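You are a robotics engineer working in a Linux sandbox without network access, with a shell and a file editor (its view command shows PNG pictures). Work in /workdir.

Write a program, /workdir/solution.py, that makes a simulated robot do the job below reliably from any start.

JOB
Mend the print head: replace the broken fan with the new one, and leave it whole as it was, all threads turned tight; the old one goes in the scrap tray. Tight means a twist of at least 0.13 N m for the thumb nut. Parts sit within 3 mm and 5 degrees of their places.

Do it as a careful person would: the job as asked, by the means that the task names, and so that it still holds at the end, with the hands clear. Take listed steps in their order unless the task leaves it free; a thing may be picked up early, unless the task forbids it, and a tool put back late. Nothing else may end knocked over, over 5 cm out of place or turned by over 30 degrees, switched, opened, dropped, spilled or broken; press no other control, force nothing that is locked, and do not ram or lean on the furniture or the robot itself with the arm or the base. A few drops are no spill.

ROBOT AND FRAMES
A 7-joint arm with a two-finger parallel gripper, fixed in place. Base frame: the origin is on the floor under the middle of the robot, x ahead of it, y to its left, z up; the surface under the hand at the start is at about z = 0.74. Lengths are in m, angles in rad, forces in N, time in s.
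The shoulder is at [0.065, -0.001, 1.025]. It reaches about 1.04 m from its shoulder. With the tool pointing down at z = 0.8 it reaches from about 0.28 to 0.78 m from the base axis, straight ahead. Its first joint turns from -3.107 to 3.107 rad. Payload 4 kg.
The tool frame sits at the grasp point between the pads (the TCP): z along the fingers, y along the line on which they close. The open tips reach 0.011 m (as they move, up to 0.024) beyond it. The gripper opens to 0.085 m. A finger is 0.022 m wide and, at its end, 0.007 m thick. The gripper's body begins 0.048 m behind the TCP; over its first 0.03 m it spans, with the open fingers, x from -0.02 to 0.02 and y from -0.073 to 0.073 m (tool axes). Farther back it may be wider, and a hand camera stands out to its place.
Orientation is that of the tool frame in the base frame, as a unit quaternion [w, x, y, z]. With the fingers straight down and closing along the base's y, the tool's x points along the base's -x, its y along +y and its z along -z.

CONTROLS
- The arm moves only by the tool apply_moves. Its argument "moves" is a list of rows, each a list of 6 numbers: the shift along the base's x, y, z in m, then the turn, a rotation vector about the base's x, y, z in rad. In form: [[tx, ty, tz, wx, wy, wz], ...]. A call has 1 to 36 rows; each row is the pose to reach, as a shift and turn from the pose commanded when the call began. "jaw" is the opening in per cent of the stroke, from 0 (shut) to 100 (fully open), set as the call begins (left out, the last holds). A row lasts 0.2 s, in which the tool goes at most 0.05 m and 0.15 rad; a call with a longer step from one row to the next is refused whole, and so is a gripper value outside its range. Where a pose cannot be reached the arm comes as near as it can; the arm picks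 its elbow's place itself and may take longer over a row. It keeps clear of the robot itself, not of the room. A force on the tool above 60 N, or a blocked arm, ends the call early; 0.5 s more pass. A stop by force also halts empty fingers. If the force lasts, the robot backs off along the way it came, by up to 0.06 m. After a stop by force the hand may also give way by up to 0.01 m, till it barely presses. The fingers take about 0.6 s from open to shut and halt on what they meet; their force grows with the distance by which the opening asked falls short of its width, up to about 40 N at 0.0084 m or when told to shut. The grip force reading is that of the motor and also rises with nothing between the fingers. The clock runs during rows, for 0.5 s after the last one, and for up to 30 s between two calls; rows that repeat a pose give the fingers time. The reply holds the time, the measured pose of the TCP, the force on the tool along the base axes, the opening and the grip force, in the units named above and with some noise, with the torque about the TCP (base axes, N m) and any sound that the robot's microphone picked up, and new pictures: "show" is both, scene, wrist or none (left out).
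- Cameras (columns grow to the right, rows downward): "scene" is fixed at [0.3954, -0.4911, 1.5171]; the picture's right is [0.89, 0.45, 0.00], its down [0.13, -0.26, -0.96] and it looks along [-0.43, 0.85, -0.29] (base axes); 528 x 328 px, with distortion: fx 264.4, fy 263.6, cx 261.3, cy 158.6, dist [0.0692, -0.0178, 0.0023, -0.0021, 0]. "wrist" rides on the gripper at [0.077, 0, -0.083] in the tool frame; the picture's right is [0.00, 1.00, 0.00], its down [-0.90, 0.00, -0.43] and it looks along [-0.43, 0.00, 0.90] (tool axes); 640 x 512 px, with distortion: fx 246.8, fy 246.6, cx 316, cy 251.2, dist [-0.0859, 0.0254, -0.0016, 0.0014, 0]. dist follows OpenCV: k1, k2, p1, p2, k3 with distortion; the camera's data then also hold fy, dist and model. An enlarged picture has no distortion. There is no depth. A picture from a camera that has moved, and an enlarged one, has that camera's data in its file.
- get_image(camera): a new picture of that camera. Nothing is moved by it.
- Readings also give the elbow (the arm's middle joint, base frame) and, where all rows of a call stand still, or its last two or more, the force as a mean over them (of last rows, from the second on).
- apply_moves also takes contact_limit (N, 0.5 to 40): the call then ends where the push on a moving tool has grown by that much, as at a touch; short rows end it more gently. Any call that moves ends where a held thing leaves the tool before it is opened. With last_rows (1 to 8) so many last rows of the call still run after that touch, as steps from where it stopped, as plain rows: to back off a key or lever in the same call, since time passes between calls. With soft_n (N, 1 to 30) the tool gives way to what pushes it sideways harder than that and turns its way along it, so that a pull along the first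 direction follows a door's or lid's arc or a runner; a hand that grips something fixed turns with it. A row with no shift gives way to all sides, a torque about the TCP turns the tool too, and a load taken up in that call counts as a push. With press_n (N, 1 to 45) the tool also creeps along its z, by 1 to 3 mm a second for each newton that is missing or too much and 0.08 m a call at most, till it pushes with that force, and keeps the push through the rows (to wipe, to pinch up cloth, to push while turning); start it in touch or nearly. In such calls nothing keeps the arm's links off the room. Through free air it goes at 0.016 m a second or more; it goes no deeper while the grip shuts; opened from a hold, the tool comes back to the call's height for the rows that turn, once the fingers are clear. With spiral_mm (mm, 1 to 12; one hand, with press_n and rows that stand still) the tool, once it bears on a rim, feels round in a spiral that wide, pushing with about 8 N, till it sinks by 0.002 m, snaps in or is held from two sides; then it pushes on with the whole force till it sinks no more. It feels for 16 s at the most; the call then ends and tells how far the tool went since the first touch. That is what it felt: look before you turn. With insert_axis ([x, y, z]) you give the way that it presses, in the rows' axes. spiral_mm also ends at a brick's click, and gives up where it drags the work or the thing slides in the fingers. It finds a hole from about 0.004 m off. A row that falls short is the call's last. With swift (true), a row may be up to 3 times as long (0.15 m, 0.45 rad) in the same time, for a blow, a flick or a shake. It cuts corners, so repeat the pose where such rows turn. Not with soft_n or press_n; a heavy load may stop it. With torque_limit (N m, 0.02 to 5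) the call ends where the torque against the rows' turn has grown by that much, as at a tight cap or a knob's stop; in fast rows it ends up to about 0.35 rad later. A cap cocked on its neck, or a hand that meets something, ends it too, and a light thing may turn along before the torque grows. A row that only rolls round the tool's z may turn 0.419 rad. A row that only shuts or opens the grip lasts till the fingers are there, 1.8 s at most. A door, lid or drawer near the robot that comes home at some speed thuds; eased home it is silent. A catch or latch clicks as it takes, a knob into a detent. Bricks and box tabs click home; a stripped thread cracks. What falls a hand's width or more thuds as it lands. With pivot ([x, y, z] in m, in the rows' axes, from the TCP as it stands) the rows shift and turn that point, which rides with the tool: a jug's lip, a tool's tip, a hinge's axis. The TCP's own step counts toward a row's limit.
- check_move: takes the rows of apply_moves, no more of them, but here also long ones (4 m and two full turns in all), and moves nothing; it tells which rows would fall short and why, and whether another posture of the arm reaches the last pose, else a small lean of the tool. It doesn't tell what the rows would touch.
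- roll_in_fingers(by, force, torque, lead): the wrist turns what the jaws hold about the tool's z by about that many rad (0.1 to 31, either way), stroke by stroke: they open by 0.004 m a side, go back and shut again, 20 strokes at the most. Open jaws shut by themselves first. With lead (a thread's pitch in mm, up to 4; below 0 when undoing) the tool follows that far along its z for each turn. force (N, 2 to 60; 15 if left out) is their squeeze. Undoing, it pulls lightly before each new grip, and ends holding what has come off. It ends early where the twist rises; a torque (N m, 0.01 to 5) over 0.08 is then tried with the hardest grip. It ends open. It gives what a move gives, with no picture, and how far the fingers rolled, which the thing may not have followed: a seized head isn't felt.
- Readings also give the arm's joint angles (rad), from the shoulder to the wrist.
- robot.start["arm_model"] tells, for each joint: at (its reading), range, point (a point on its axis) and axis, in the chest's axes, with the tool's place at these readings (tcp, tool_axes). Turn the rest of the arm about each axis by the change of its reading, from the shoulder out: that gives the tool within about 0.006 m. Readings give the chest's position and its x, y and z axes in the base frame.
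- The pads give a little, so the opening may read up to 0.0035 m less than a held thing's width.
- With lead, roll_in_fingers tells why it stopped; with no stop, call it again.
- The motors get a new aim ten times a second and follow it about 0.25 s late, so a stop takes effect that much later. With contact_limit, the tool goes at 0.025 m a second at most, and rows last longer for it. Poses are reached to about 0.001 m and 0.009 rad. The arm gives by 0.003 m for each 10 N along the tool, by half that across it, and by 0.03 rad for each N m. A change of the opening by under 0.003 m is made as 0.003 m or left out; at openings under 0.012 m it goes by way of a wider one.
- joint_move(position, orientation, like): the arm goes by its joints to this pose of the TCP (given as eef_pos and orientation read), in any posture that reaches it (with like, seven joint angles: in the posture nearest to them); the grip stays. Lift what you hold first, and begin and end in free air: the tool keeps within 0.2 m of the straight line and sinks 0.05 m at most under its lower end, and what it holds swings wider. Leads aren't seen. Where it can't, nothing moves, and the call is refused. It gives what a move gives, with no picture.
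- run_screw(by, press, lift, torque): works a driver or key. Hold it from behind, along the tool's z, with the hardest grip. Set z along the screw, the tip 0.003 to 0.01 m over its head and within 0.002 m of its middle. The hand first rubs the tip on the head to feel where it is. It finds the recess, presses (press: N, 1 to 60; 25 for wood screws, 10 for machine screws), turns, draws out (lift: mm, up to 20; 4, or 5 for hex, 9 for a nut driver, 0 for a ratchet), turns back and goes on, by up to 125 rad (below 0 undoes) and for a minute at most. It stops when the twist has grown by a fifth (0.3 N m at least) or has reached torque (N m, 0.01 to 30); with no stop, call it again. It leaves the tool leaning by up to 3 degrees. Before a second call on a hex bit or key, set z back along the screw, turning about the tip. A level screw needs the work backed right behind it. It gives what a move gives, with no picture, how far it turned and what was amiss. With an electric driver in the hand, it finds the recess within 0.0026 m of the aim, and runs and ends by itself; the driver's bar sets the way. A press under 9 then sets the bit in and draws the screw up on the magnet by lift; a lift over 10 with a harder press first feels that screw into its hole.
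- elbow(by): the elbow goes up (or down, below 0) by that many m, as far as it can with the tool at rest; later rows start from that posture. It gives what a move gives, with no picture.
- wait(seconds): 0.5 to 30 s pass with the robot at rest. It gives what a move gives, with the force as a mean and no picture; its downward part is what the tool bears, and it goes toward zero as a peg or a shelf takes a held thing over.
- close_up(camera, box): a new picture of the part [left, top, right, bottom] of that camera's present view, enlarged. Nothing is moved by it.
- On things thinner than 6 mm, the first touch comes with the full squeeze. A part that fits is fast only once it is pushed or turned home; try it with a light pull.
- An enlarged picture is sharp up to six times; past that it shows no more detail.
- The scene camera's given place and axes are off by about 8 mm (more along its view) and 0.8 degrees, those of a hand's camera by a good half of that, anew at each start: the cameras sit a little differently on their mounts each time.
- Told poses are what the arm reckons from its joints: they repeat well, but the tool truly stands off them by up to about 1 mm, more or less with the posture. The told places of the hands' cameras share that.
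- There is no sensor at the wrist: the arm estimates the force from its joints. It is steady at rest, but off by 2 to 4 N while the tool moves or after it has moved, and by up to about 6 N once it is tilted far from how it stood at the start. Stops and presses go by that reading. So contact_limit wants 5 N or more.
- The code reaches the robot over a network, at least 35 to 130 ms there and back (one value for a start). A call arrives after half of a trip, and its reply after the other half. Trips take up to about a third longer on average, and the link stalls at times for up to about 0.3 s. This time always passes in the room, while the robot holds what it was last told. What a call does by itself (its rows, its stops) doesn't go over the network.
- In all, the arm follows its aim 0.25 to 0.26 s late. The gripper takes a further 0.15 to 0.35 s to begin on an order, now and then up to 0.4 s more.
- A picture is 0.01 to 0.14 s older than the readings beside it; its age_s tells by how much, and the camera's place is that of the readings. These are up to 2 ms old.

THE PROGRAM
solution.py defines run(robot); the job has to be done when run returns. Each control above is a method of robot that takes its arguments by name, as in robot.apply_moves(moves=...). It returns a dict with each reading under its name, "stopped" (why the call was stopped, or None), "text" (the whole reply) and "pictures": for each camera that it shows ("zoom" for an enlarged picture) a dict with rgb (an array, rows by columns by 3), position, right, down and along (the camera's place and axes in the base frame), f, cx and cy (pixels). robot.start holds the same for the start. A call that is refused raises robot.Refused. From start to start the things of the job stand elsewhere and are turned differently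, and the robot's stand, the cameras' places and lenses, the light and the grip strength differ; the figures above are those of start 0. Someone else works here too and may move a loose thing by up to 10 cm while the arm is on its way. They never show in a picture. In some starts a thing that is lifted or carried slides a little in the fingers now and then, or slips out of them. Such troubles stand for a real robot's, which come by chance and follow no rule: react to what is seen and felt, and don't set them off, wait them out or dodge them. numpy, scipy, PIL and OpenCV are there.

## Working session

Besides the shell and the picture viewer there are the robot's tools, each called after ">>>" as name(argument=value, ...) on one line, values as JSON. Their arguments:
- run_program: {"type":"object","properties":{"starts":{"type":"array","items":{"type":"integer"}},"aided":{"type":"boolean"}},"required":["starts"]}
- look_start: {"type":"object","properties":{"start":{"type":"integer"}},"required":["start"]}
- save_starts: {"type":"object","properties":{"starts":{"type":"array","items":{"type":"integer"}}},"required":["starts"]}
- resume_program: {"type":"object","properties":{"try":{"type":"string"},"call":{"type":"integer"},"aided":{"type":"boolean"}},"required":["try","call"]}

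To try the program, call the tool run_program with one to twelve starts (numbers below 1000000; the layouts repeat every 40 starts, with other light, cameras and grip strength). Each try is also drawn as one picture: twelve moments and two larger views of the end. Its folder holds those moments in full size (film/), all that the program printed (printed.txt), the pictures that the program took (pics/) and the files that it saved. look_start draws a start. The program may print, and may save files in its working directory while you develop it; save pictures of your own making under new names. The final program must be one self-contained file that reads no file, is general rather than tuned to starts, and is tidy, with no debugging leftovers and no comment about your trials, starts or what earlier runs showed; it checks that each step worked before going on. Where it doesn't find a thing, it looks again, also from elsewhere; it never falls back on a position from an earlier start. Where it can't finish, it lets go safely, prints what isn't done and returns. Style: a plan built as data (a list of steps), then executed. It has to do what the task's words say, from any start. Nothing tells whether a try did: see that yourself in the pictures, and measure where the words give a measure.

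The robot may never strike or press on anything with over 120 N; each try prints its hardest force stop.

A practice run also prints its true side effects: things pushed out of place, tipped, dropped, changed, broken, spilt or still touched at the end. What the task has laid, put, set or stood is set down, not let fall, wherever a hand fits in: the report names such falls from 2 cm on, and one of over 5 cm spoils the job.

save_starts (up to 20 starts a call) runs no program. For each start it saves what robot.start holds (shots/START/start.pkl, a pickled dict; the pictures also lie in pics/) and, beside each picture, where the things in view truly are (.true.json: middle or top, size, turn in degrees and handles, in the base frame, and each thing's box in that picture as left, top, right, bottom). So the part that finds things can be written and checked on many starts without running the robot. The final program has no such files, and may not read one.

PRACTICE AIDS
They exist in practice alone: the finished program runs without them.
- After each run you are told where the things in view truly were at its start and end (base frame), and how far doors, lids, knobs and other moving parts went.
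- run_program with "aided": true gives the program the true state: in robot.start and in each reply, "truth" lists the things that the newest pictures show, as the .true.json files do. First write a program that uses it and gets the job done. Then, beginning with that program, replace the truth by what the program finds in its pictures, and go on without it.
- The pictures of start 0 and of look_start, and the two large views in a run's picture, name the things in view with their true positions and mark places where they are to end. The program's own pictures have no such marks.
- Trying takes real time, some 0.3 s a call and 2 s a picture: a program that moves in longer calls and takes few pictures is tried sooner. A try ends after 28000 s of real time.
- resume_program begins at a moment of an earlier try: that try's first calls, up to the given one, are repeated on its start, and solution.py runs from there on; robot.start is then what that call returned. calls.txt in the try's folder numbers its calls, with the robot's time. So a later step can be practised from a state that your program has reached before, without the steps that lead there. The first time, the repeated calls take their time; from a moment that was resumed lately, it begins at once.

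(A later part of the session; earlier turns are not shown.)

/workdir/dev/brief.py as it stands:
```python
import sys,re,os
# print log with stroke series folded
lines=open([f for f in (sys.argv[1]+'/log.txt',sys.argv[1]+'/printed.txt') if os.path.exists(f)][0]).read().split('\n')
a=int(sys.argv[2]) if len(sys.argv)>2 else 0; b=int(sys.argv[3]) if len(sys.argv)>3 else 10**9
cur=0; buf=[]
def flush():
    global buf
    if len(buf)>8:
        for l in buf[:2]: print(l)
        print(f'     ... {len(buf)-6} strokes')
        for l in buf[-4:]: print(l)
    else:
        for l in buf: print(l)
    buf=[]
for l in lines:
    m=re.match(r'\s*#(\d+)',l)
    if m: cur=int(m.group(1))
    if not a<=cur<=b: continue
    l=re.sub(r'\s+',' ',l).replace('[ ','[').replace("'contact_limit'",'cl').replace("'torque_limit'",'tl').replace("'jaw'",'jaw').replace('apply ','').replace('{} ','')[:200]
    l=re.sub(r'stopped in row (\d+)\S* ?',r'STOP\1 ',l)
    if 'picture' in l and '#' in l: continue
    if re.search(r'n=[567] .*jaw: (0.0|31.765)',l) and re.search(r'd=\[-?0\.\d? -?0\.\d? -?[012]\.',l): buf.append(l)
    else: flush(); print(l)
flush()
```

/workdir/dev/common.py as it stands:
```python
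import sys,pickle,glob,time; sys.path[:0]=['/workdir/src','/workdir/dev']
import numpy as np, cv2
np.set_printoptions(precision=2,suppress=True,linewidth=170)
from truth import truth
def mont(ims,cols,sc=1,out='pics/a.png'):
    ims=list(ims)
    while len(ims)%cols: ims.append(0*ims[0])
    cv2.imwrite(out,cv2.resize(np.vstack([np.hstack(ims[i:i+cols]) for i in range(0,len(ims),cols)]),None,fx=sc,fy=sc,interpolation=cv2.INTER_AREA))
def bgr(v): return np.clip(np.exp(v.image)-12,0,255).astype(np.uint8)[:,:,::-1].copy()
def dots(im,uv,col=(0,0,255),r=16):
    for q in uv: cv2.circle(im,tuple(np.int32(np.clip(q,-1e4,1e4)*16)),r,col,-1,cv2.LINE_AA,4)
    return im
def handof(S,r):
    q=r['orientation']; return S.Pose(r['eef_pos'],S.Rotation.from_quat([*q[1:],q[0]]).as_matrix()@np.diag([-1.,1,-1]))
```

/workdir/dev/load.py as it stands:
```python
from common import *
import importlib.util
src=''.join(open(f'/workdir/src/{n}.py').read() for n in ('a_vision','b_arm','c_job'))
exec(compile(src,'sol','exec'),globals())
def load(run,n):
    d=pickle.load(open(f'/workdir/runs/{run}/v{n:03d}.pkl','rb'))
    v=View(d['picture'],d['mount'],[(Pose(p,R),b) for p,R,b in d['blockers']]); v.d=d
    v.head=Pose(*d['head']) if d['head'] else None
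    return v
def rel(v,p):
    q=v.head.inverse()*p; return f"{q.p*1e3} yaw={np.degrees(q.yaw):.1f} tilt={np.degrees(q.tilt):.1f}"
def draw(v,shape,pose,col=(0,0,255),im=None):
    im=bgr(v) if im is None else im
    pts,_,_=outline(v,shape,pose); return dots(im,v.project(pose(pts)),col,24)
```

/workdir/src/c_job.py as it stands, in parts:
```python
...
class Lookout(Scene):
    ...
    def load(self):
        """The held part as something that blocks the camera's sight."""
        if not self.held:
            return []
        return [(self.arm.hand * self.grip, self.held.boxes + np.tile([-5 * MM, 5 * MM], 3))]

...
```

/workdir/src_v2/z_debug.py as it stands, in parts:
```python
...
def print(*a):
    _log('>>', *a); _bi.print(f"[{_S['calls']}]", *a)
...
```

>>> run_program(starts=[1,3,5,6,7,8], aided=true)

```text
start 1: the program ran to its end; ended at 809 s after 421 calls; force stops 0; side effects: none; picture: runs/022_start1/film.png
truly, at the start (base frame, m): new fan middle [0.287, 0.683, 0.747], turned 49.0 degrees; fan guard middle [0.587, 0.389, 0.807], turned -45.0 degrees; thumb nut middle [0.558, 0.389, 0.809], turned -45.0 degrees; thumb nut middle [0.615, 0.389, 0.809], turned -45.0 degrees; broken fan middle [0.587, 0.389, 0.791], turned -45.0 degrees; scrap tray top [0.397, 0.603, 0.744], turned 46.0 degrees
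truly, at the end (base frame, m): new fan middle [0.287, 0.683, 0.747], turned 49.0 degrees; fan guard middle [0.395, 0.464, 0.748], turned -45.0 degrees; thumb nut middle [0.498, 0.47, 0.746], turned 120.0 degrees; thumb nut middle [0.461, 0.433, 0.746], turned -5.0 degrees; broken fan middle [0.397, 0.603, 0.751], turned 173.0 degrees; scrap tray top [0.397, 0.603, 0.744], turned 46.0 degrees; scrap tray middle [0.397, 0.603, 0.754], turned 46.0 degrees; print head leaflet middle [0.592, 0.75, 0.873], turned -32.0 degrees
[93] (forced drop of the front nut at [-116.4    0.5   56.4])
[96] take off the front thumb nut: the held thing left the tool
[175] (forced drop of the rear nut at [-118.9  -57.3   56. ])
[178] take off the rear thumb nut: the held thing left the tool
[222] (forced drop of the broken fan at [-95.1   6.4  79.5])
[225] put the broken fan in the scrap tray: the held thing left the tool
[266] (forced drop of the broken fan at [-286.    15.8   38.7])
[269] put the broken fan in the scrap tray: the held thing left the tool
[419] Stopped: the broken fan is not to be found.
[419] Not done: put the broken fan in the scrap tray; put the new fan on the studs; put the fan guard back; screw on the front thumb nut; screw on the rear thumb nut; tighten the front thumb nut; tighten the rear thumb nut; check that the broken fan is in the tray; check the print head; take the hand away.

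start 3: the program ran to its end; ended at 802 s after 397 calls; force stops 0; side effects: none; picture: runs/022_start3/film.png
truly, at the start (base frame, m): new fan middle [0.348, 0.444, 0.747], turned 158.0 degrees; fan guard middle [0.622, 0.283, 0.807], turned -45.0 degrees; thumb nut middle [0.594, 0.283, 0.809], turned -45.0 degrees; thumb nut middle [0.65, 0.283, 0.809], turned -45.0 degrees; broken fan middle [0.622, 0.283, 0.791], turned -45.0 degrees; scrap tray top [0.449, 0.544, 0.744], turned 9.0 degrees; scrap tray middle [0.449, 0.544, 0.754], turned 9.0 degrees
truly, at the end (base frame, m): new fan middle [0.348, 0.444, 0.747], turned 158.0 degrees; fan guard middle [0.495, 0.352, 0.748], turned -45.0 degrees; thumb nut middle [0.539, 0.367, 0.746], turned 94.0 degrees; thumb nut middle [0.56, 0.426, 0.746], turned 65.0 degrees; broken fan middle [0.452, 0.542, 0.751], turned -31.0 degrees; scrap tray top [0.449, 0.544, 0.744], turned 9.0 degrees; scrap tray middle [0.449, 0.544, 0.754], turned 9.0 degrees; print head leaflet middle [0.675, 0.638, 0.873], turned -51.0 degrees
[160] (forced drop of the rear nut at [-17.8  51.9 135.6])
[163] take off the rear thumb nut: the held thing left the tool
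[187] (forced drop of the guard at [-140.1  -43.7  105.1])
[190] take off the fan guard: the held thing left the tool
[216] (forced drop of the broken fan at [-306.3   62.4   38.3])
[219] put the broken fan in the scrap tray: the held thing left the tool
[395] Stopped: the broken fan is not to be found.
[395] Not done: put the broken fan in the scrap tray; put the new fan on the studs; put the fan guard back; screw on the front thumb nut; screw on the rear thumb nut; tighten the front thumb nut; tighten the rear thumb nut; check that the broken fan is in the tray; check the print head; take the hand away.

start 5: the program ran to its end; ended at 2012 s after 1002 calls; force stops 0; side effects: none; picture: runs/022_start5/film.png
truly, at the start (base frame, m): new fan middle [0.277, 0.551, 0.747], turned -41.0 degrees; fan guard middle [0.551, 0.283, 0.807], turned -45.0 degrees; thumb nut middle [0.523, 0.283, 0.809], turned -45.0 degrees; thumb nut middle [0.58, 0.283, 0.809], turned -45.0 degrees; broken fan middle [0.551, 0.283, 0.791], turned -45.0 degrees; scrap tray top [0.443, 0.456, 0.744], turned 61.0 degrees; scrap tray middle [0.443, 0.456, 0.754], turned 61.0 degrees
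truly, at the end (base frame, m): new fan middle [0.277, 0.551, 0.747], turned -41.0 degrees; fan guard middle [0.419, 0.595, 0.748], turned -15.0 degrees; thumb nut middle [0.419, 0.345, 0.746], turned 87.0 degrees; thumb nut middle [0.566, 0.441, 0.746], turned 37.0 degrees; broken fan middle [0.551, 0.283, 0.791], turned -44.0 degrees; scrap tray top [0.443, 0.456, 0.744], turned 61.0 degrees; scrap tray middle [0.443, 0.456, 0.754], turned 61.0 degrees
[89] (forced drop of the front nut at [-20.1 -20.4  85.3])
[92] take off the front thumb nut: the held thing left the tool
[202] (forced drop of the guard at [-80.3 -40.6  68.5])
[205] take off the fan guard: the held thing left the tool
[228] take off the fan guard: the guard did not come up in the fingers
[413] take off the fan guard: the guard does not come to lie flat
[436] take off the fan guard: the guard did not come up in the fingers
[566] take off the fan guard: the guard does not come to lie flat
[621] take off the fan guard: the guard did not come up in the fingers
[791] take off the fan guard: the guard does not come to lie flat
[999] take off the fan guard: the guard did not come up in the fingers
[1000] Stopped: every attempt failed.
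[1000] Not done: take off the fan guard; put the broken fan in the scrap tray; put the new fan on the studs; put the fan guard back; screw on the front thumb nut; screw on the rear thumb nut; tighten the front thumb nut; tighten the rear thumb nut; check that the broken fan is in the tray; check the print head; take the hand away.

start 6: the program ran to its end; ended at 30 s after 31 calls; force stops 0; side effects: none; picture: runs/022_start6/film.png
truly, at the start (base frame, m): new fan middle [0.25, 0.734, 0.747], turned -145.0 degrees; fan guard middle [0.481, 0.354, 0.807], turned -45.0 degrees; thumb nut middle [0.452, 0.354, 0.809], turned -45.0 degrees; thumb nut middle [0.509, 0.354, 0.809], turned -45.0 degrees; broken fan middle [0.481, 0.354, 0.791], turned -45.0 degrees; scrap tray top [0.195, 0.6, 0.744], turned 158.0 degrees; scrap tray middle [0.195, 0.6, 0.754], turned 158.0 degrees
truly, at the end (base frame, m): new fan middle [0.25, 0.734, 0.747], turned -145.0 degrees; fan guard middle [0.481, 0.354, 0.807], turned -45.0 degrees; thumb nut middle [0.452, 0.354, 0.809], turned -45.0 degrees; thumb nut middle [0.509, 0.354, 0.809], turned -45.0 degrees; broken fan middle [0.481, 0.354, 0.791], turned -45.0 degrees; scrap tray top [0.195, 0.6, 0.744], turned 158.0 degrees
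[1] find the print head: stopped in row 3: the arm was blocked (arm near the robot's body); the commanded pose is now the measured one
[5] find the print head: the arm fell short
[9] find the print head: the arm fell short
[13] find the print head: the arm fell short
[17] find the print head: the arm fell short
[21] find the print head: the arm fell short
[25] find the print head: the arm fell short
[29] find the print head: the arm fell short
[30] Stopped: every attempt failed.
[30] Not done: find the print head; measure the print head; find the scrap tray and the new fan; take off the front thumb nut; take off the rear thumb nut; take off the fan guard; put the broken fan in the scrap tray; put the new fan on the studs; put the fan guard back; screw on the front thumb nut; screw on the rear thumb nut; tighten the front thumb nut; tighten the rear thumb nut; check that the broken fan is in the tray; check the print head; take the hand away.

start 7: the program ran to its end; ended at 711 s after 355 calls; force stops 0; side effects: none; picture: runs/022_start7/film.png
truly, at the start (base frame, m): new fan middle [0.271, 0.608, 0.747], turned -66.0 degrees; fan guard middle [0.622, 0.354, 0.807], turned -45.0 degrees; thumb nut middle [0.594, 0.354, 0.809], turned -45.0 degrees; thumb nut middle [0.65, 0.354, 0.809], turned -45.0 degrees; broken fan middle [0.622, 0.354, 0.791], turned -45.0 degrees; scrap tray top [0.531, 0.544, 0.744], turned 65.0 degrees
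truly, at the end (base frame, m): new fan middle [0.271, 0.608, 0.747], turned -66.0 degrees; fan guard middle [0.365, 0.526, 0.748], turned -75.0 degrees; thumb nut middle [0.524, 0.425, 0.746], turned 102.0 degrees; thumb nut middle [0.471, 0.422, 0.746], turned 53.0 degrees; broken fan middle [0.53, 0.546, 0.751], turned -79.0 degrees; scrap tray top [0.531, 0.544, 0.744], turned 65.0 degrees; scrap tray middle [0.531, 0.544, 0.754], turned 65.0 degrees
[88] (forced drop of the front nut at [-120.4  -19.9   56.2])
[91] take off the front thumb nut: the held thing left the tool
[172] (forced drop of the rear nut at [-155.6  -59.5   20.1])
[175] take off the rear thumb nut: the held thing left the tool
[201] (forced drop of the guard at [-159.1  -48.1   62. ])
[204] take off the fan guard: the held thing left the tool
[245] (forced drop of the broken fan at [-199.9   70.6   81.2])
[248] put the broken fan in the scrap tray: the held thing left the tool
[263] put the broken fan in the scrap tray: the arm fell short
[278] put the broken fan in the scrap tray: the arm fell short
[292] put the broken fan in the scrap tray: the arm fell short
[307] put the broken fan in the scrap tray: the arm fell short
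[322] put the broken fan in the scrap tray: the arm fell short
[337] put the broken fan in the scrap tray: the arm fell short
[352] put the broken fan in the scrap tray: the arm fell short
[353] Stopped: every attempt failed.
[353] Not done: put the broken fan in the scrap tray; put the new fan on the studs; put the fan guard back; screw on the front thumb nut; screw on the rear thumb nut; tighten the front thumb nut; tighten the rear thumb nut; check that the broken fan is in the tray; check the print head; take the hand away.

start 8: the program ran to its end; ended at 388 s after 180 calls; force stops 0; side effects: none; picture: runs/022_start8/film.png
truly, at the start (base frame, m): new fan middle [0.25, 0.394, 0.747], turned 25.0 degrees; fan guard middle [0.445, 0.318, 0.807], turned -45.0 degrees; thumb nut middle [0.417, 0.318, 0.809], turned -45.0 degrees; thumb nut middle [0.474, 0.318, 0.809], turned -45.0 degrees; broken fan middle [0.445, 0.318, 0.791], turned -45.0 degrees; scrap tray top [0.185, 0.535, 0.744], turned 149.0 degrees
truly, at the end (base frame, m): new fan middle [0.25, 0.394, 0.747], turned 25.0 degrees; fan guard middle [0.445, 0.318, 0.807], turned -45.0 degrees; thumb nut middle [0.362, 0.404, 0.746], turned -13.0 degrees; thumb nut middle [0.47, 0.34, 0.796], turned 93.0 degrees; broken fan middle [0.445, 0.318, 0.791], turned -45.0 degrees; scrap tray top [0.185, 0.535, 0.744], turned 149.0 degrees; scrap tray middle [0.185, 0.535, 0.754], turned 149.0 degrees; print head leaflet middle [0.518, 0.625, 0.873], turned -41.0 degrees
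[159] (forced drop of the rear nut at [-0.3 25.7 85.5])
[162] take off the rear thumb nut: the held thing left the tool
[178] Stopped: the fingers cannot get at the rear nut.
[178] Not done: take off the rear thumb nut; take off the fan guard; put the broken fan in the scrap tray; put the new fan on the studs; put the fan guard back; screw on the front thumb nut; screw on the rear thumb nut; tighten the front thumb nut; tighten the rear thumb nut; check that the broken fan is in the tray; check the print head; take the hand away.
```

```bash
cd /workdir && head -20 runs/022_start6/log.txt | cut -c1-260; python3 - <<'EOF'
import pickle,glob,numpy as np
np.set_printoptions(precision=2,suppress=True,linewidth=200)
for s in range(40):
    try: d=pickle.load(open(f'/workdir/shots/{s}/start.pkl','rb'))
    except OSError: continue
    print(s,np.array(d['eef_pos']),np.array(d['joint angles']),np.array(d['elbow']),np.array(d['chest position']))
EOF
```

```text
== find the print head (t=0, call 0)
  #1 2s apply n=3 d=[ 0.   0.  24.4] {} -> [  31.4  375.  1089.5] w=85.3 F=[-0.4, 0.0, -0.6] Tz=0.08 j3=0.2 j7=1.5 stopped in row 3: the arm was blocked (arm near the robot's  
>> find the print head: stopped in row 3: the arm was blocked (arm near the robot's body); the commanded pose is now the measured one
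  #2 4s apply n=4 d=[-0.  0. 20.] {} -> [  31.7  374.9 1109.2] w=85.3 F=[-0.6, 1.3, 0.0] Tz=-0.11 j3=0.4 j7=1.6  stops so far: 1
  #3 4s apply n=1 d=[0. 0. 0.] {} -> [  31.7  374.8 1109.2] w=85.3 F=[-0.8, 1.4, 0.1] Tz=-0.12 j3=0.4 j7=1.6  stops so far: 1
  #4 5s elbow n=1 d=[0. 0. 0.] {'by': 0.4} -> [  31.7  374.8 1109.2] w=85.3 F=[-0.5, 1.1, -0.1] Tz=-0.1 j3=0.4 j7=1.6  stops so far: 1
  #5 6s apply n=13 d=[ -9.3 103.6  30.8] {'jaw': 100.0} -> [  30.6  388.  1112.8] w=85.3 F=[-1.7, -0.5, -0.3] Tz=0.1 j3=0.4 j7=1.4  stops so far: 1
>> find the print head: the arm fell short
  #6 7s apply n=4 d=[-0.  0. 20.] {} -> [  30.7  387.8 1114.6] w=85.3 F=[-1.8, -0.2, 0.9] Tz=0.1 j3=0.4 j7=1.4 stopped in row 2: the arm was blocked (forearm on the robot' 
  #7 8s apply n=1 d=[0. 0. 0.] {} -> [  30.8  387.7 1114.7] w=85.3 F=[-1.9, -0.3, 0.9] Tz=0.1 j3=0.4 j7=1.4  hardest press of base, trunk or arm so far: 35 N | stops so far: 2
  #8 9s elbow n=1 d=[0. 0. 0.] {'by': 0.4} -> [  30.8  387.7 1114.7] w=85.3 F=[-1.9, -0.3, 1.1] Tz=0.1 j3=0.4 j7=1.4  hardest press of base, trunk or arm so far: 35 N | stops so far: 2
  #9 10s apply n=13 d=[-8.2 90.7 25.3] {'jaw': 100.0} -> [  30.9  388.5 1115.9] w=85.3 F=[-1.6, -1.8, 1.5] Tz=0.04 j3=0.4 j7=1.4  hardest press of base, trunk or arm so far: 35 N | stops so far: 2
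>> find the print head: the arm fell short
  #10 11s apply n=4 d=[ 0.  0. 20.] {} -> [  32.9  386.7 1119.3] w=85.3 F=[-2.2, 0.5, -0.3] Tz=0.05 j3=0.4 j7=1.4 stopped in row 3: the arm was blocked (forearm on the robot' 
  #11 12s apply n=1 d=[0. 0. 0.] {} -> [  32.9  386.6 1119.3] w=85.3 F=[-2.2, 0.6, -0.4] Tz=0.05 j3=0.4 j7=1.4  hardest press of base, trunk or arm so far: 59 N | stops so far: 3
  #12 13s elbow n=1 d=[0. 0. 0.] {'by': 0.4} -> [  32.9  386.6 1119.3] w=85.3 F=[-2.3, 0.5, 0.0] Tz=0.06 j3=0.4 j7=1.4  hardest press of base, trunk or arm so far: 59 N | stops so far: 3
  #13 14s apply n=13 d=[-7.7 92.  20.7] {'jaw': 100.0} -> [  33.7  387.1 1120.5] w=85.3 F=[-1.6, 0.0, -1.1] Tz=-0.07 j3=0.4 j7=1.4  hardest press of base, trunk or arm so far: 59 N | stops so far: 3
>> find the print head: the arm fell short
  #14 15s apply n=3 d=[-0.   0.2 20. ] {} -> [  33.8  387.2 1122. ] w=85.3 F=[-1.9, -0.2, -0.5] Tz=0.04 j3=0.4 j7=1.4 stopped in row 2: the arm was blocked (forearm on the robot' 
  #15 16s apply n=1 d=[0. 0. 0.] {} -> [  33.8  387.1 1122. ] w=85.3 F=[-1.7, -0.2, -0.5] Tz=0.03 j3=0.4 j7=1.4  hardest press of base, trunk or arm so far: 65 N | stops so far: 4
0 [0.14 0.44 1.06] [ 1.34  0.33 -0.08  1.41  0.02  1.41  1.73] [0.1  0.13 1.42] [0.   0.   1.02]
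1 [0.02 0.46 1.03] [ 1.63  0.38 -0.02  1.43  0.01  1.33  1.49] [0.06 0.15 1.42] [-0.    0.    1.02]
2 [0.12 0.47 1.01] [ 1.41  0.42 -0.03  1.45  0.01  1.27  1.7 ] [0.09 0.17 1.41] [0.   0.   1.02]
3 [0.36 0.29 1.02] [ 0.68  0.29 -0.11  1.62  0.03  1.24  2.35] [0.16 0.07 1.43] [ 0.   -0.    1.02]
4 [0.45 0.09 1.09] [-0.55  0.43 -1.19  1.45  0.39  1.53  2.52] [ 0.2  -0.09  1.41] [0.   0.   1.02]
5 [0.32 0.33 1.09] [ 0.89  0.26 -0.02  1.42  0.01  1.46  2.23] [0.13 0.08 1.43] [0.   0.   1.02]
6 [0.03 0.38 1.08] [1.64 0.16 0.   1.59 0.   1.4  1.5 ] [0.06 0.07 1.44] [-0.   -0.    1.02]
7 [0.46 0.02 1.11] [-0.79  0.59 -1.52  1.4   0.59  1.68  2.5 ] [ 0.21 -0.17  1.38] [0.   0.   1.02]
8 [0.45 0.08 1.03] [-0.55  0.45 -1.11  1.61  0.41  1.35  2.52] [ 0.21 -0.1   1.41] [ 0.   -0.    1.02]
9 [0.46 0.05 1.1 ] [-0.72  0.62 -1.55  1.42  0.62  1.68  2.39] [ 0.23 -0.17  1.37] [ 0.   -0.    1.02]
10 [0.28 0.25 1.11] [ 0.83  0.05 -0.03  1.59  0.    1.5   2.28] [0.08 0.01 1.44] [0.   0.   1.02]
11 [0.42 0.17 1.03] [-0.04  0.32 -0.66  1.6   0.2   1.29  2.5 ] [ 0.19 -0.01  1.43] [-0.    0.    1.02]
12 [0.46 0.01 1.03] [-0.73  0.45 -1.13  1.61  0.41  1.35  2.69] [ 0.19 -0.12  1.41] [0.   0.   1.02]
13 [0.46 0.29 1.03] [ 0.48  0.47 -0.23  1.32  0.1   1.36  2.44] [0.23 0.08 1.4 ] [0.   0.   1.02]
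14 [0.33 0.31 1.02] [0.85 0.27 0.   1.61 0.   1.26 2.3 ] [0.14 0.08 1.43] [-0.    0.    1.02]
15 [0.42 0.21 1.11] [ 0.2   0.29 -0.46  1.36  0.13  1.52  2.5 ] [0.18 0.02 1.43] [-0.   -0.    1.02]
16 [0.19 0.42 1.06] [ 1.27  0.31 -0.01  1.43  0.    1.41  1.86] [0.1  0.12 1.43] [-0.    0.    1.02]
17 [0.19 0.42 1.01] [ 1.27  0.34 -0.    1.55  0.    1.24  1.87] [0.11 0.13 1.42] [ 0.   -0.    1.02]
18 [0.44 0.12 1.01] [-0.34  0.38 -0.88  1.68  0.3   1.23  2.53] [ 0.2  -0.06  1.42] [-0.    0.    1.02]
19 [0.49 0.19 1.11] [ 0.07  0.45 -0.59  1.15  0.25  1.61  2.53] [0.24 0.01 1.4 ] [ 0.   -0.    1.02]
20 [0.4  0.18 1.07] [-0.06  0.23 -0.67  1.56  0.15  1.4   2.51] [ 0.15 -0.01  1.44] [-0.   -0.    1.02]
21 [0.45 0.11 1.12] [-0.45  0.37 -1.09  1.38  0.33  1.58  2.55] [ 0.19 -0.07  1.42] [0.   0.   1.02]
22 [0.49 0.24 1.02] [ 0.24  0.5  -0.45  1.35  0.22  1.34  2.45] [0.26 0.04 1.4 ] [-0.    0.    1.02]
23 [0.46 0.03 1.11] [-0.77  0.57 -1.5   1.38  0.57  1.69  2.51] [ 0.21 -0.16  1.38] [-0.   -0.    1.02]
24 [0.3  0.34 1.09] [ 0.95  0.26  0.01  1.4  -0.    1.48  2.2 ] [0.13 0.09 1.43] [-0.    0.    1.02]
25 [0.45 0.11 1.12] [-0.47  0.38 -1.09  1.38  0.34  1.58  2.55] [ 0.19 -0.07  1.42] [ 0.   -0.    1.02]
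26 [0.46 0.25 1.03] [ 0.34  0.43 -0.33  1.38  0.14  1.36  2.47] [0.22 0.05 1.41] [0.   0.   1.02]
27 [0.12 0.43 1.01] [1.42 0.34 0.   1.54 0.   1.25 1.72] [0.09 0.14 1.42] [-0.   -0.    1.02]
28 [0.54 0.09 1.01] [-0.35  0.63 -0.97  1.38  0.52  1.39  2.53] [ 0.29 -0.09  1.37] [0.   0.   1.02]
29 [0.46 0.04 1.09] [-0.74  0.65 -1.58  1.45  0.65  1.67  2.38] [ 0.24 -0.18  1.36] [0.   0.   1.02]
30 [0.47 0.16 1.08] [-0.13  0.39 -0.75  1.38  0.26  1.48  2.54] [ 0.21 -0.03  1.42] [0.   0.   1.02]
31 [0.26 0.38 1.06] [ 1.05  0.29 -0.05  1.48  0.02  1.38  2.04] [0.12 0.1  1.43] [0.   0.   1.02]
32 [0.12 0.42 1.1 ] [ 1.44  0.27  0.03  1.36 -0.01  1.5   1.73] [0.08 0.11 1.43] [-0.   -0.    1.02]
33 [0.32 0.33 1.03] [ 0.85  0.29 -0.04  1.57  0.01  1.29  2.24] [0.14 0.09 1.43] [0.   0.   1.02]
34 [0.16 0.34 1.09] [ 1.27  0.1  -0.01  1.6   0.    1.44  1.87] [0.08 0.04 1.44] [0.   0.   1.02]
35 [0.28 0.36 1.04] [ 0.99  0.29 -0.04  1.54  0.01  1.31  2.11] [0.13 0.1  1.43] [-0.    0.    1.02]
36 [ 0.5  -0.07  1.06] [ 0.22  0.33  0.54  1.44 -0.17  1.41 -2.82] [0.2  0.03 1.42] [0.   0.   1.02]
37 [0.18 0.42 1.08] [ 1.31  0.31  0.01  1.37 -0.    1.46  1.84] [0.1  0.12 1.43] [-0.   -0.    1.02]
38 [0.46 0.03 1.06] [-0.67  0.41 -1.09  1.54  0.36  1.41  2.69] [ 0.18 -0.11  1.41] [ 0.   -0.    1.02]
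39 [0.43 0.17 1.07] [ 0.01  0.28 -0.58  1.51  0.16  1.39  2.55] [ 0.17 -0.01  1.43] [ 0.   -0.    1.02]
```

```bash
cd /workdir && python3 dev/brief.py runs/022_start7 245 282
```

```text
 #245 507s n=11 d=[-91.8 191.2 1. ] -> [-201.4 69.4 104.2] w=49.9 F=[-0.4, -1.5, 0.0] Tz=-0.09 j3=-0.7 j7=2.2 
>> (forced drop of the broken fan at [-199.9 70.6 81.2])
 #246 509s n=3 d=[0. 0. 0.] {jaw: 82.235} -> [-201.2 69.6 104.7] w=69.6 F=[-0.9, -2.0, 1.3] Tz=0.09 j3=-0.7 j7=2.2 
 #247 510s n=2 d=[0. 0. 15.] -> [-201. 69.8 119.7] w=69.6 F=[-0.4, -1.2, 0.8] Tz=0.01 j3=-0.7 j7=2.3 
 #248 512s n=2 d=[0. 0. 0.] {jaw: 0.0} -> [-200.7 69.9 120.1] w=0.0 F=[-0.4, -1.2, 0.7] Tz=0.01 j3=-0.7 j7=2.3 
>> put the broken fan in the scrap tray: the held thing left the tool
 #249 513s n=3 d=[-2.1 -0.2 19.9] -> [-202.7 68.1 139.6] w=0.0 F=[1.6, -0.3, -0.1] Tz=-0.01 j3=-0.7 j7=2.3 
 #250 515s n=7 d=[-28.1 -36.6 78.9] {jaw: 100.0} -> [-196.3 22. 218.6] w=84.7 F=[-1.3, 1.2, -0.7] Tz=0.03 j3=-0.8 j7=2.9 
 glimpse v060 OLD_FAN at [-300.7 -54.5 11.5] share=0.55 merit=6 [-299.9 -53.9 10.9] yaw=50.1 tilt=118.2
 glimpse v061 OLD_FAN at [-24.4 35.4 31.3] share=0.43 merit=1 [-19. 37.8 26.3] yaw=110.1 tilt=32.1
 glimpse v062 OLD_FAN at [-152.1 35.1 11.5] share=0.44 merit=2 [-143.7 41. 16.7] yaw=-35.7 tilt=111.5
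 glimpse v063 OLD_FAN at [-216.6 9.5 10.5] share=0.00 merit=0 [-225. 12.9 13.4] yaw=22.8 tilt=112.5
 glimpse v064 OLD_FAN at [-565.1 64.6 7.6] share=0.44 merit=2 [-575. 62.8 7.3] yaw=122.3 tilt=110.7
 glimpse v065 OLD_FAN at [-181.2 119.1 11.5] share=0.00 merit=0 [-191.2 137.5 14.4] yaw=109.3 tilt=112.5
 glimpse v066 OLD_FAN at [-249.6 97.7 11.5] share=0.39 merit=-0 [-254.8 92.5 14. ] yaw=-20.6 tilt=108.0
 glimpse v067 OLD_FAN at [-157.6 -53.9 20.4] share=0.00 merit=0 [-157.8 -51.9 25.7] yaw=-102.1 tilt=135.0
 #260 534s n=13 d=[-133.8 19.4 -131.1] {jaw: 100.0} -> [-304.1 -58.1 87.3] w=84.7 F=[0.4, -0.2, 0.2] Tz=0.05 j3=-0.6 j7=1.5 
 #262 537s n=12 d=[-0.1 -0. 0. ] {jaw: 100.0} -> [-304.3 -58.5 86.9] w=84.7 F=[-1.3, -1.0, 0.0] Tz=-0.02 j3=-0.9 j7=2.8 
 #263 539s n=11 d=[-0.1 -0. 0. ] {jaw: 100.0} -> [-304.7 -58. 87.1] w=84.7 F=[-1.6, -0.6, 0.2] Tz=-0.08 j3=-1.7 j7=3.1 
>> put the broken fan in the scrap tray: the arm fell short
 #264 541s n=4 d=[0.1 0. 20. ] -> [-303.1 -58.2 106.8] w=84.7 F=[-1.3, -0.3, -1.0] Tz=-0.15 j3=-1.8 j7=3.1 
 #265 544s n=13 d=[133.6 -20. 111.2] {jaw: 100.0} -> [-196. 21.7 219.1] w=84.7 F=[-0.8, -0.8, 0.2] Tz=-0.09 j3=-1.8 j7=2.8 
 glimpse v070 OLD_FAN at [-300.1 -54.3 11.5] share=0.54 merit=7 [-299.2 -54.8 9.6] yaw=47.7 tilt=133.0
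 glimpse v071 OLD_FAN at [-23.8 32.1 31.3] share=0.46 merit=3 [-36.3 26.3 37.1] yaw=-78.3 tilt=155.0
 glimpse v072 OLD_FAN at [-151.5 35.3 11.5] share=0.42 merit=1 [-146.6 38. 13.6] yaw=-40.4 tilt=120.3
 glimpse v073 OLD_FAN at [-214.1 7.8 10.5] share=0.42 merit=1 [-226.4 9. 12.6] yaw=22.4 tilt=104.3
 glimpse v074 OLD_FAN at [-180.7 119.4 11.5] share=0.00 merit=0 [-190.6 137.8 14.4] yaw=109.3 tilt=112.5
 glimpse v075 OLD_FAN at [-564.6 64.9 7.6] share=0.42 merit=1 [-572.9 63.3 4.8] yaw=65.8 tilt=97.8
 glimpse v076 OLD_FAN at [-249.1 98. 11.5] share=0.43 merit=1 [-244.6 86.6 14.7] yaw=-2.3 tilt=134.2
 glimpse v077 OLD_FAN at [-39.7 60.7 27.3] share=0.40 merit=0 [-34.5 55.2 35.5] yaw=-79.0 tilt=158.3
 #275 563s n=13 d=[-132.7 19.8 -134.2] {jaw: 100.0} -> [-304. -57.8 84.6] w=84.7 F=[0.1, 0.5, -1.1] Tz=-0.08 j3=-1.6 j7=1.2 
 #277 566s n=12 d=[0.1 0. -0. ] {jaw: 100.0} -> [-303.4 -57.8 84.5] w=84.7 F=[-0.6, -0.8, 0.4] Tz=-0.04 j3=-1.7 j7=2.6 
 #278 568s n=11 d=[0. 0. -0.] {jaw: 100.0} -> [-303. -57.8 83.9] w=84.7 F=[1.2, 0.8, 0.0] Tz=0.0 j3=-1.7 j7=3.1 
>> put the broken fan in the scrap tray: the arm fell short
 #279 569s n=3 d=[0.1 0. 20. ] -> [-300.4 -58.3 103.2] w=84.7 F=[0.5, 1.4, -0.1] Tz=-0.1 j3=-1.8 j7=3.1 
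 #280 573s n=13 d=[132.3 -18.9 114.4] {jaw: 100.0} -> [-195.1 21.9 218.7] w=84.7 F=[-1.0, 0.9, -0.3] Tz=-0.05 j3=-1.7 j7=2.8 
 glimpse v080 OLD_FAN at [-300.1 -55. 13.5] share=0.53 merit=7 [-298.7 -51.5 14.9] yaw=48.9 tilt=118.2
```

```bash
cd /workdir && ls shots/6/pics runs/022_start6 runs/022_start6/film | head -50; python3 - <<'EOF'
import cv2,glob
ims=[cv2.imread(f'/workdir/shots/{s}/pics/000_scene.png') for s in (6,34,10,1)]
import numpy as np
ims=[cv2.resize(i,None,fx=1.5,fy=1.5) for i in ims]
cv2.imwrite('/workdir/pics/a.png',np.vstack([np.hstack(ims[:2]),np.hstack(ims[2:])]))
EOF
python3 - <<'EOF'
import pickle,numpy as np
np.set_printoptions(precision=3,suppress=True,linewidth=200)
d=pickle.load(open('/workdir/shots/6/start.pkl','rb'))
for k,v in d['arm_model'].items(): print(k,np.array(v) if not isinstance(v,str) else v)
print(d['text'])
EOF
```

```text
runs/022_start6:
calls.txt
film
film.png
log.txt
pics
printed.txt
solution.py

runs/022_start6/film:
00_0s.png
01_5s.png
02_5s.png
03_11s.png
04_11s.png
05_17s.png
06_17s.png
07_22s.png
08_22s.png
09_27s.png
10_27s.png
11_30s.png

shots/6/pics:
000_scene.json
000_scene.png
000_scene.true.json
000_wrist.json
000_wrist.png
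000_wrist.true.json
at [ 1.644  0.16  -0.     1.586  0.002  1.396  1.497]
range [[-3.054  3.054]
 [-2.199  2.199]
 [-3.054  3.054]
 [ 0.035  2.531]
 [-3.054  3.054]
 [-2.042  2.042]
 [-3.054  3.054]]
point [[ 0.06   0.    -0.128]
 [ 0.065  0.     0.   ]
 [ 0.069  0.034  0.208]
 [ 0.06   0.067  0.415]
 [ 0.039  0.272  0.379]
 [ 0.031  0.376  0.36 ]
 [ 0.032  0.376  0.193]]
axis [[ 0.     0.     1.   ]
 [-0.997 -0.073  0.   ]
 [ 0.012 -0.159 -0.987]
 [-0.997 -0.073  0.   ]
 [ 0.072 -0.982  0.175]
 [-0.997 -0.073 -0.002]
 [-0.002  0.001  1.   ]]
slides [False False False False False False False]
tcp [0.032 0.375 0.051]
tool_axes [[-1.     0.001 -0.002]
 [ 0.001  1.    -0.001]
 [ 0.002 -0.001 -1.   ]]
time: 0.0
eef_pos: [0.0318, 0.3753, 1.0756]
orientation: [0.001, 0.0, 1.0, 0.0]
ft_force: [0.0, 0.0, 0.0]
ft_torque: [0.0, 0.0, 0.0]
grip_width: 0.0853
finger_force: 0.2
joint angles: [1.644, 0.161, 0.0, 1.587, 0.002, 1.396, 1.497]
elbow: [0.06, 0.0668, 1.44]
chest position: [-0.0002, -0.0001, 1.0247]
chest axes: [[1.0, 0.0004, 0.0], [-0.0004, 1.0, 0.0], [0.0, 0.0, 1.0]]
```

View /workdir/runs/022_start6/film.png

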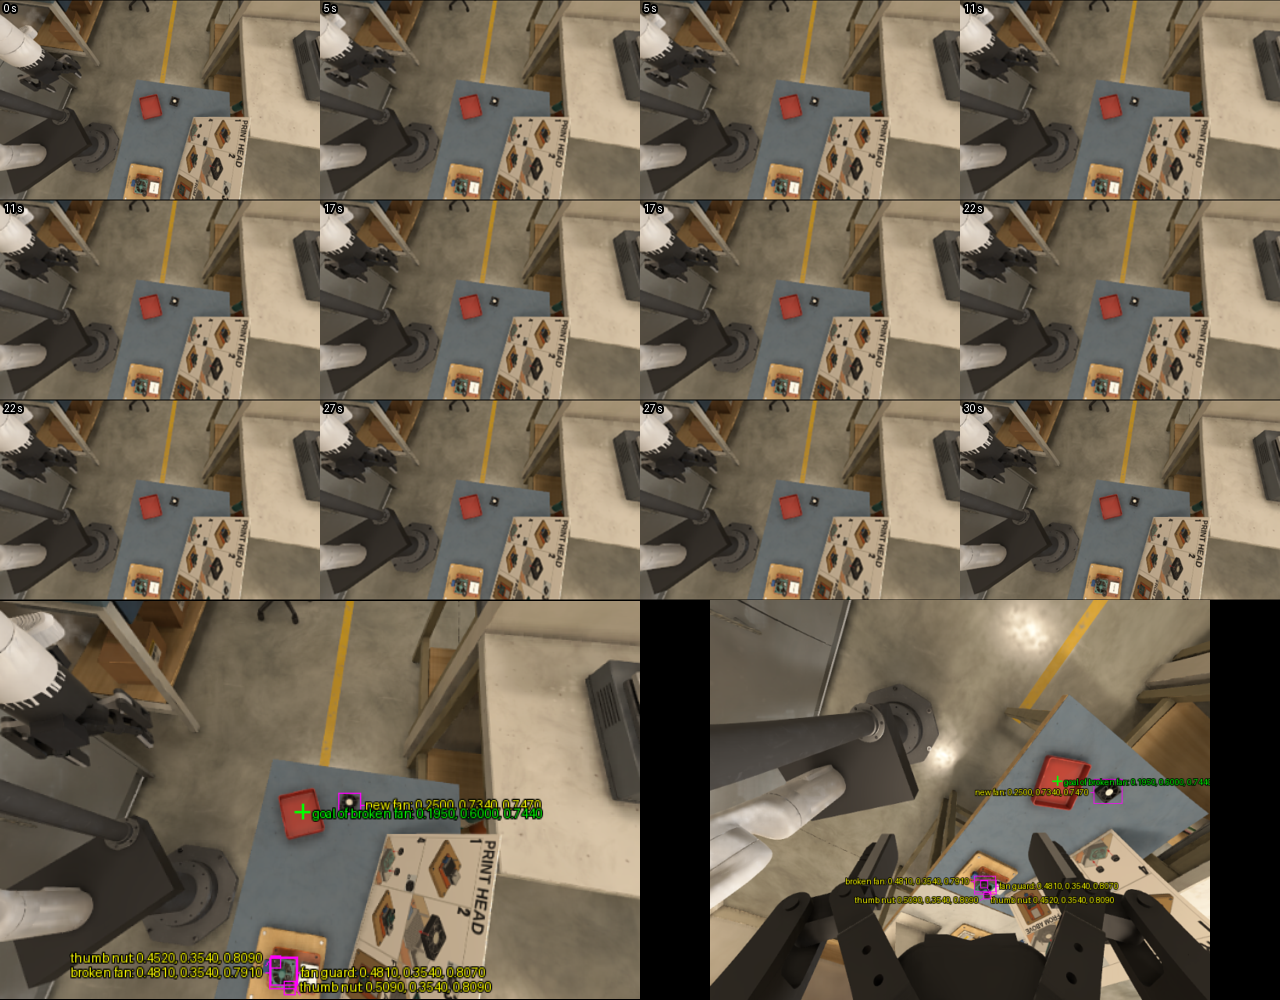

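View /workdir/pics/a.png

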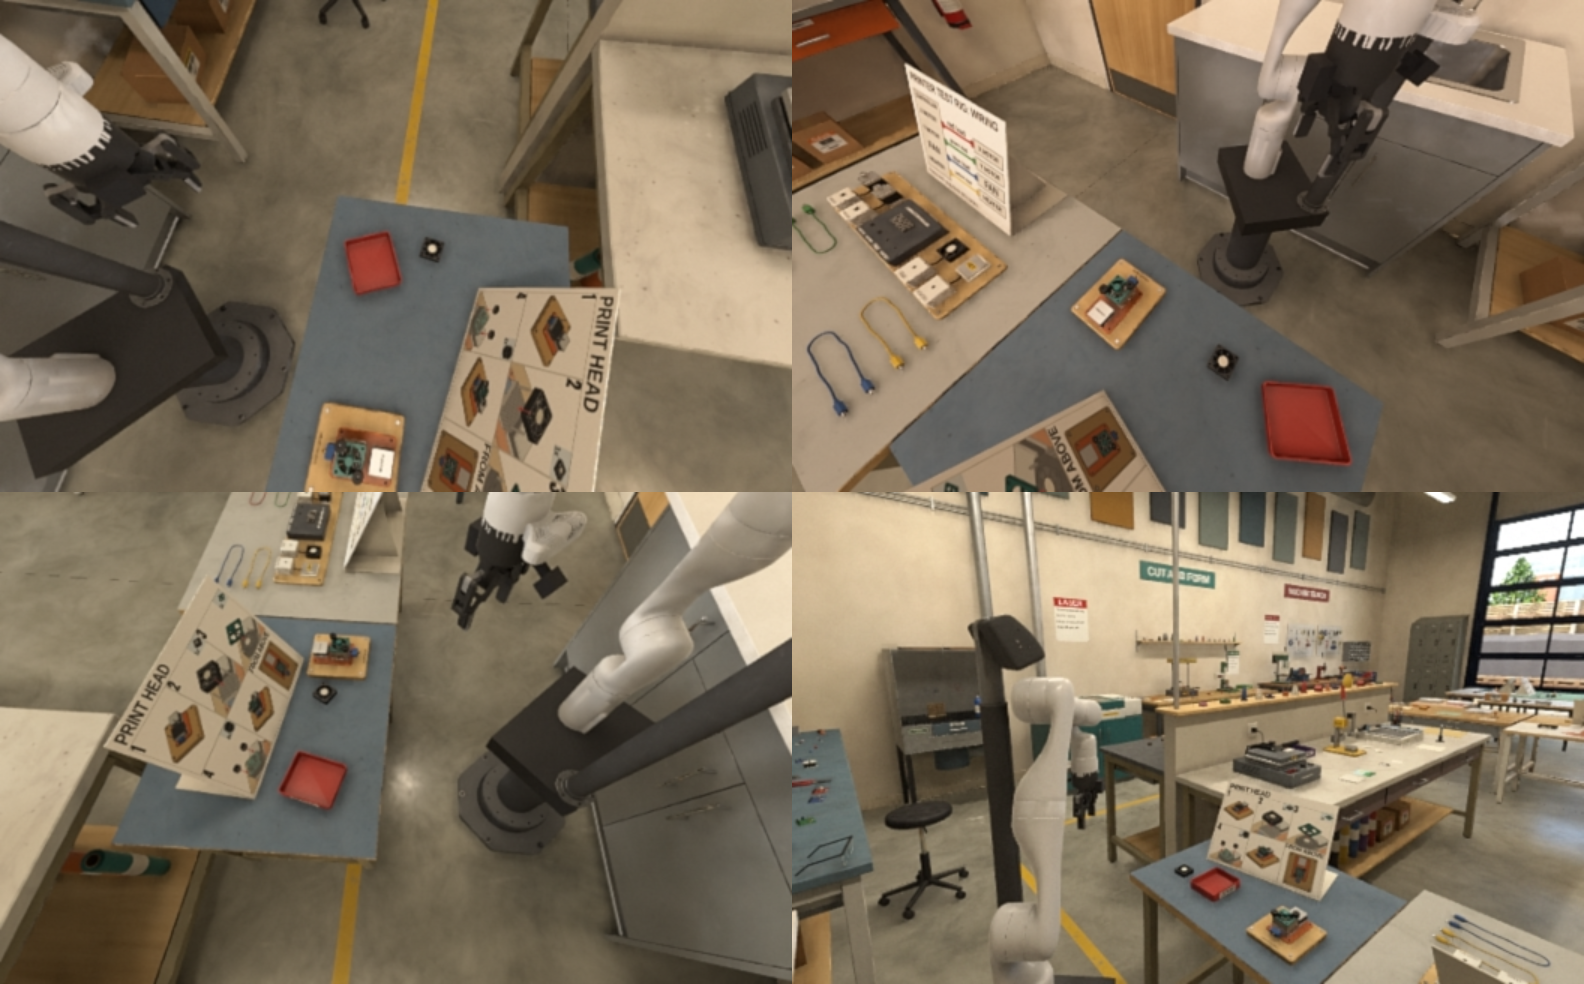

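```bash
cd /workdir && cat runs/022_start6/calls.txt | head; grep -l "robot's" runs/*/log.txt runs/*/printed.txt 2>/dev/null | head -20; for s in 6 34 10 1 0; do python3 -c "
import json;d=json.load(open('/workdir/shots/$s/pics/000_scene.json'));print(d['position'],d['along'])"; done
```

```text
1 1.8 s apply_moves
2 3.6 s apply_moves
3 4.5 s apply_moves
4 5.4 s elbow
5 6.4 s apply_moves
6 7.4 s apply_moves
7 8.2 s apply_moves
8 9.1 s elbow
9 9.9 s apply_moves
10 11.1 s apply_moves
runs/022_start6/log.txt
runs/022_start6/printed.txt
[0.3971, 0.5021, 1.5104] [-0.2748, 0.203, -0.9398]
[0.3992, 0.6442, 1.3515] [-0.0804, -0.5487, -0.8322]
[0.0535, 0.647, 1.5108] [0.3347, -0.2842, -0.8984]
[0.399, -0.6398, 1.5182] [-0.0877, 0.9777, -0.191]
[0.3954, -0.4911, 1.5171] [-0.4335, 0.8523, -0.2927]
```

```bash
cd /workdir && python3 dev/brief.py runs/022_start7 222 246; cat > dev/t13.py <<'EOF'
from load import *
import json
def ray(s,u,v):
    d=json.load(open(f'/workdir/shots/{s}/pics/000_scene.json'))
    K=np.array([[d['f'],0,d['cx']],[0,d.get('fy',d['f']),d['cy']],[0,0,1]])
    x,y=cv2.undistortPoints(np.array([[[u,v]]],float),K,np.array(d['dist'],float))[0,0]
    r=np.array(d['right'])*x+np.array(d['down'])*y+np.array(d['along']); return np.array(d['position']),r/np.linalg.norm(r)
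def tri(rs):
    A=sum(np.eye(3)-np.outer(r,r) for p,r in rs); b=sum((np.eye(3)-np.outer(r,r))@p for p,r in rs); return np.linalg.solve(A,b)
print('mast foot',tri([ray(6,100,191),ray(10,380,199),ray(34,347,135)]))
for u,v in ((1012,233),(920,165)):
    p,r=ray(34,(u-792)/1.5,v/1.5); print('sign foot',p+r*(0.74-p[2])/r[2])
p,r=ray(34,(1008-792)/1.5,130/1.5)
for z in (0.9,0.95,1.0,1.05): print(z,p+r*(z-p[2])/r[2])
p,r=ray(1,(1005-792)/1.5,(640-492)/1.5)
for y in (0.15,0.2,0.25): print('mast head',p+r*(y-p[1])/r[1])
import glob
B={}
for s in range(40):
    for f in glob.glob(f'/workdir/shots/{s}/pics/*.true.json'):
        t=json.load(open(f)); t=t if isinstance(t,list) else t.get('things',t)
        for e in t:
            c=e.get('centre') or e.get('middle') or e.get('top')
            if c: B.setdefault(e['name'],{})[s]=(np.degrees(np.arctan2(c[1],c[0]-.065)),np.hypot(c[1],c[0]-.065))
for k,v in B.items():
    a=np.array(list(v.values())); print(k,len(a),a.min(0),a.max(0))
EOF
python3 dev/t13.py
```

```text
 fit v052 GUARD share=0.90 [-162.9 -41.2 10.9] yaw=92.0 tilt=23.5
 grasp guard w=51 yaw-easy=0.01 pitch=0.70 roll=0.00 part tilt=0.41
 #223 470s n=3 d=[12.5 13.3 -21.1] -> [-162.5 -62.3 40.8] w=59.2 F=[-1.3, -1.7, -0.6] Tz=0.1 j3=0.0 j7=-0.0 
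 #224 472s n=6 d=[8.8 9.4 -15.3] {cl: 8} -> [-163.4 -49. 25.3] w=59.2 F=[-0.2, -1.6, -0.4] Tz=0.18 j3=0.0 j7=-0.0 
 #225 474s n=2 d=[0. 0. 0.] {jaw: 0.0} -> [-163.4 -49.3 25. ] w=50.8 F=[-0.2, -1.7, -0.4] Tz=0.17 j3=0.0 j7=-0.0 
 #226 476s n=4 d=[0. 0. 10.] {cl: 20} -> [-163.4 -49.4 35.4] w=50.8 F=[0.1, -1.1, -1.3] Tz=0.05 j3=0.0 j7=-0.0 
 putting guard at [-304. -60. -0.] yaw-easy=-0.76 pitch=1.10 part tilt=0.01
 #227 478s n=9 d=[-119.9 89.1 39.4] -> [-310.8 -71. 74.6] w=50.8 F=[-2.6, -3.7, -1.0] Tz=0.42 j3=0.4 j7=0.3 
 fit v054 GUARD share=0.77 [-304.5 -59.2 63.8] yaw=62.0 tilt=1.8 in hand [3.6 0.1 -16.8] tilt=61.3 (was [2.8 0.7 -16. ])
 fit v054 GUARD share=0.77 [-304.5 -59.2 63.8] yaw=62.0 tilt=1.8 in hand [3.6 0.1 -16.8] tilt=61.3 (was [2.8 0.7 -16. ])
 putting guard at [-304. -60. -0.] yaw-easy=-0.76 pitch=1.07 part tilt=0.00
 #230 480s n=3 d=[0.2 -0.7 -34.6] -> [-310.3 -71.5 39.9] w=50.8 F=[-0.5, -1.7, -0.6] Tz=0.25 j3=0.4 j7=0.2 
 #231 483s n=10 d=[0. 0. -24.] {cl: 6} -> [-309.9 -71.9 21.8] w=50.8 F=[-0.7, -2.5, 1.2] Tz=0.26 j3=0.4 j7=0.1 STOP10 the force on the tool changed by as much 
 #232 484s n=2 d=[0. 0. 0.] {jaw: 59.765} -> [-309.9 -72. 21.7] w=51.3 F=[-0.3, -2.5, -0.4] Tz=0.29 j3=0.4 j7=0.1 
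 #233 486s n=2 d=[0. 0. 0.] {jaw: 69.765} -> [-309.9 -72. 21.7] w=60.0 F=[-0.2, -2.4, -0.4] Tz=0.29 j3=0.4 j7=0.1 
 #234 487s n=5 d=[-40.1 -12.8 23.1] -> [-328.9 -109. 44.5] w=60.0 F=[-1.1, -1.6, -2.3] Tz=0.26 j3=0.4 j7=0.2 
 fit v055 GUARD share=0.34 [-307. -65. 9.6] yaw=60.6 tilt=0.1
 #236 492s n=17 d=[32.3 -17.5 175.4] {jaw: 100.0} -> [-293.7 -98.2 220.1] w=84.7 F=[-0.5, -0.2, 0.8] Tz=-0.05 j3=-0.8 j7=2.8 
 fit v057 GUARD share=0.89 [-303.1 -61.3 0.8] yaw=60.2 tilt=0.0
== put the broken fan in the scrap tray (t=492, call 238)
 #239 496s n=14 d=[277.6 -137.6 -105.7] {jaw: 68.235} -> [0.6 -0.4 113.8] w=58.0 F=[0.2, -0.8, -0.1] Tz=-0.06 j3=-0.8 j7=3.1 
 fit v058 OLD_FAN share=0.91 [-0.3 -1.2 44.3] yaw=-0.0 tilt=0.3
 #241 498s n=3 d=[-1.1 -0.2 -27.1] -> [-0.6 -1. 87.1] w=58.0 F=[-0.2, 0.4, -0.6] Tz=-0.07 j3=-0.8 j7=3.0 
 #242 500s n=6 d=[0. 0. -20.] {cl: 8} -> [-1.1 -0.5 67. ] w=58.0 F=[0.2, -0.4, 0.4] Tz=0.07 j3=-0.8 j7=3.0 
 #243 502s n=2 d=[0. 0. 0.] {jaw: 0.0} -> [-0.9 -0.5 67.4] w=49.9 F=[0.9, 0.4, 0.4] Tz=0.0 j3=-0.8 j7=3.0 
 #244 504s n=11 d=[0. 0. 36.4] {cl: 20} -> [-1. -1.2 103.7] w=49.9 F=[1.1, 0.7, -1.7] Tz=0.03 j3=-0.8 j7=3.0 
 putting broken fan at [-199.5 69.9 4.2] yaw-easy=-0.67 pitch=0.10 part tilt=0.10
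 #245 507s n=11 d=[-91.8 191.2 1. ] -> [-201.4 69.4 104.2] w=49.9 F=[-0.4, -1.5, 0.0] Tz=-0.09 j3=-0.7 j7=2.2 
>> (forced drop of the broken fan at [-199.9 70.6 81.2])
 #246 509s n=3 d=[0. 0. 0.] {jaw: 82.235} -> [-201.2 69.6 104.7] w=69.6 F=[-0.9, -2.0, 1.3] Tz=0.09 j3=-0.7 j7=2.2 
mast foot [-0.05  0.18  0.75]
sign foot [0.81 0.16 0.74]
sign foot [ 1.14 -0.17  0.74]
0.9 [ 0.78 -0.08  0.9 ]
0.95 [0.74 0.   0.95]
1.0 [0.69 0.08 1.  ]
1.05 [0.65 0.16 1.05]
mast head [-0.02  0.15  1.54]
mast head [-0.05  0.2   1.54]
mast head [-0.08  0.25  1.54]
new fan 40 [38.03  0.44] [94.19  0.81]
fan guard 40 [-10.73   0.48] [45.74  0.67]
thumb nut 40 [-12.53   0.51] [43.56  0.7 ]
broken fan 40 [-10.73   0.48] [45.74  0.67]
scrap tray 40 [15.78  0.48] [83.57  0.77]
print head leaflet 2 [55.66  0.79] [56.63  0.81]
```

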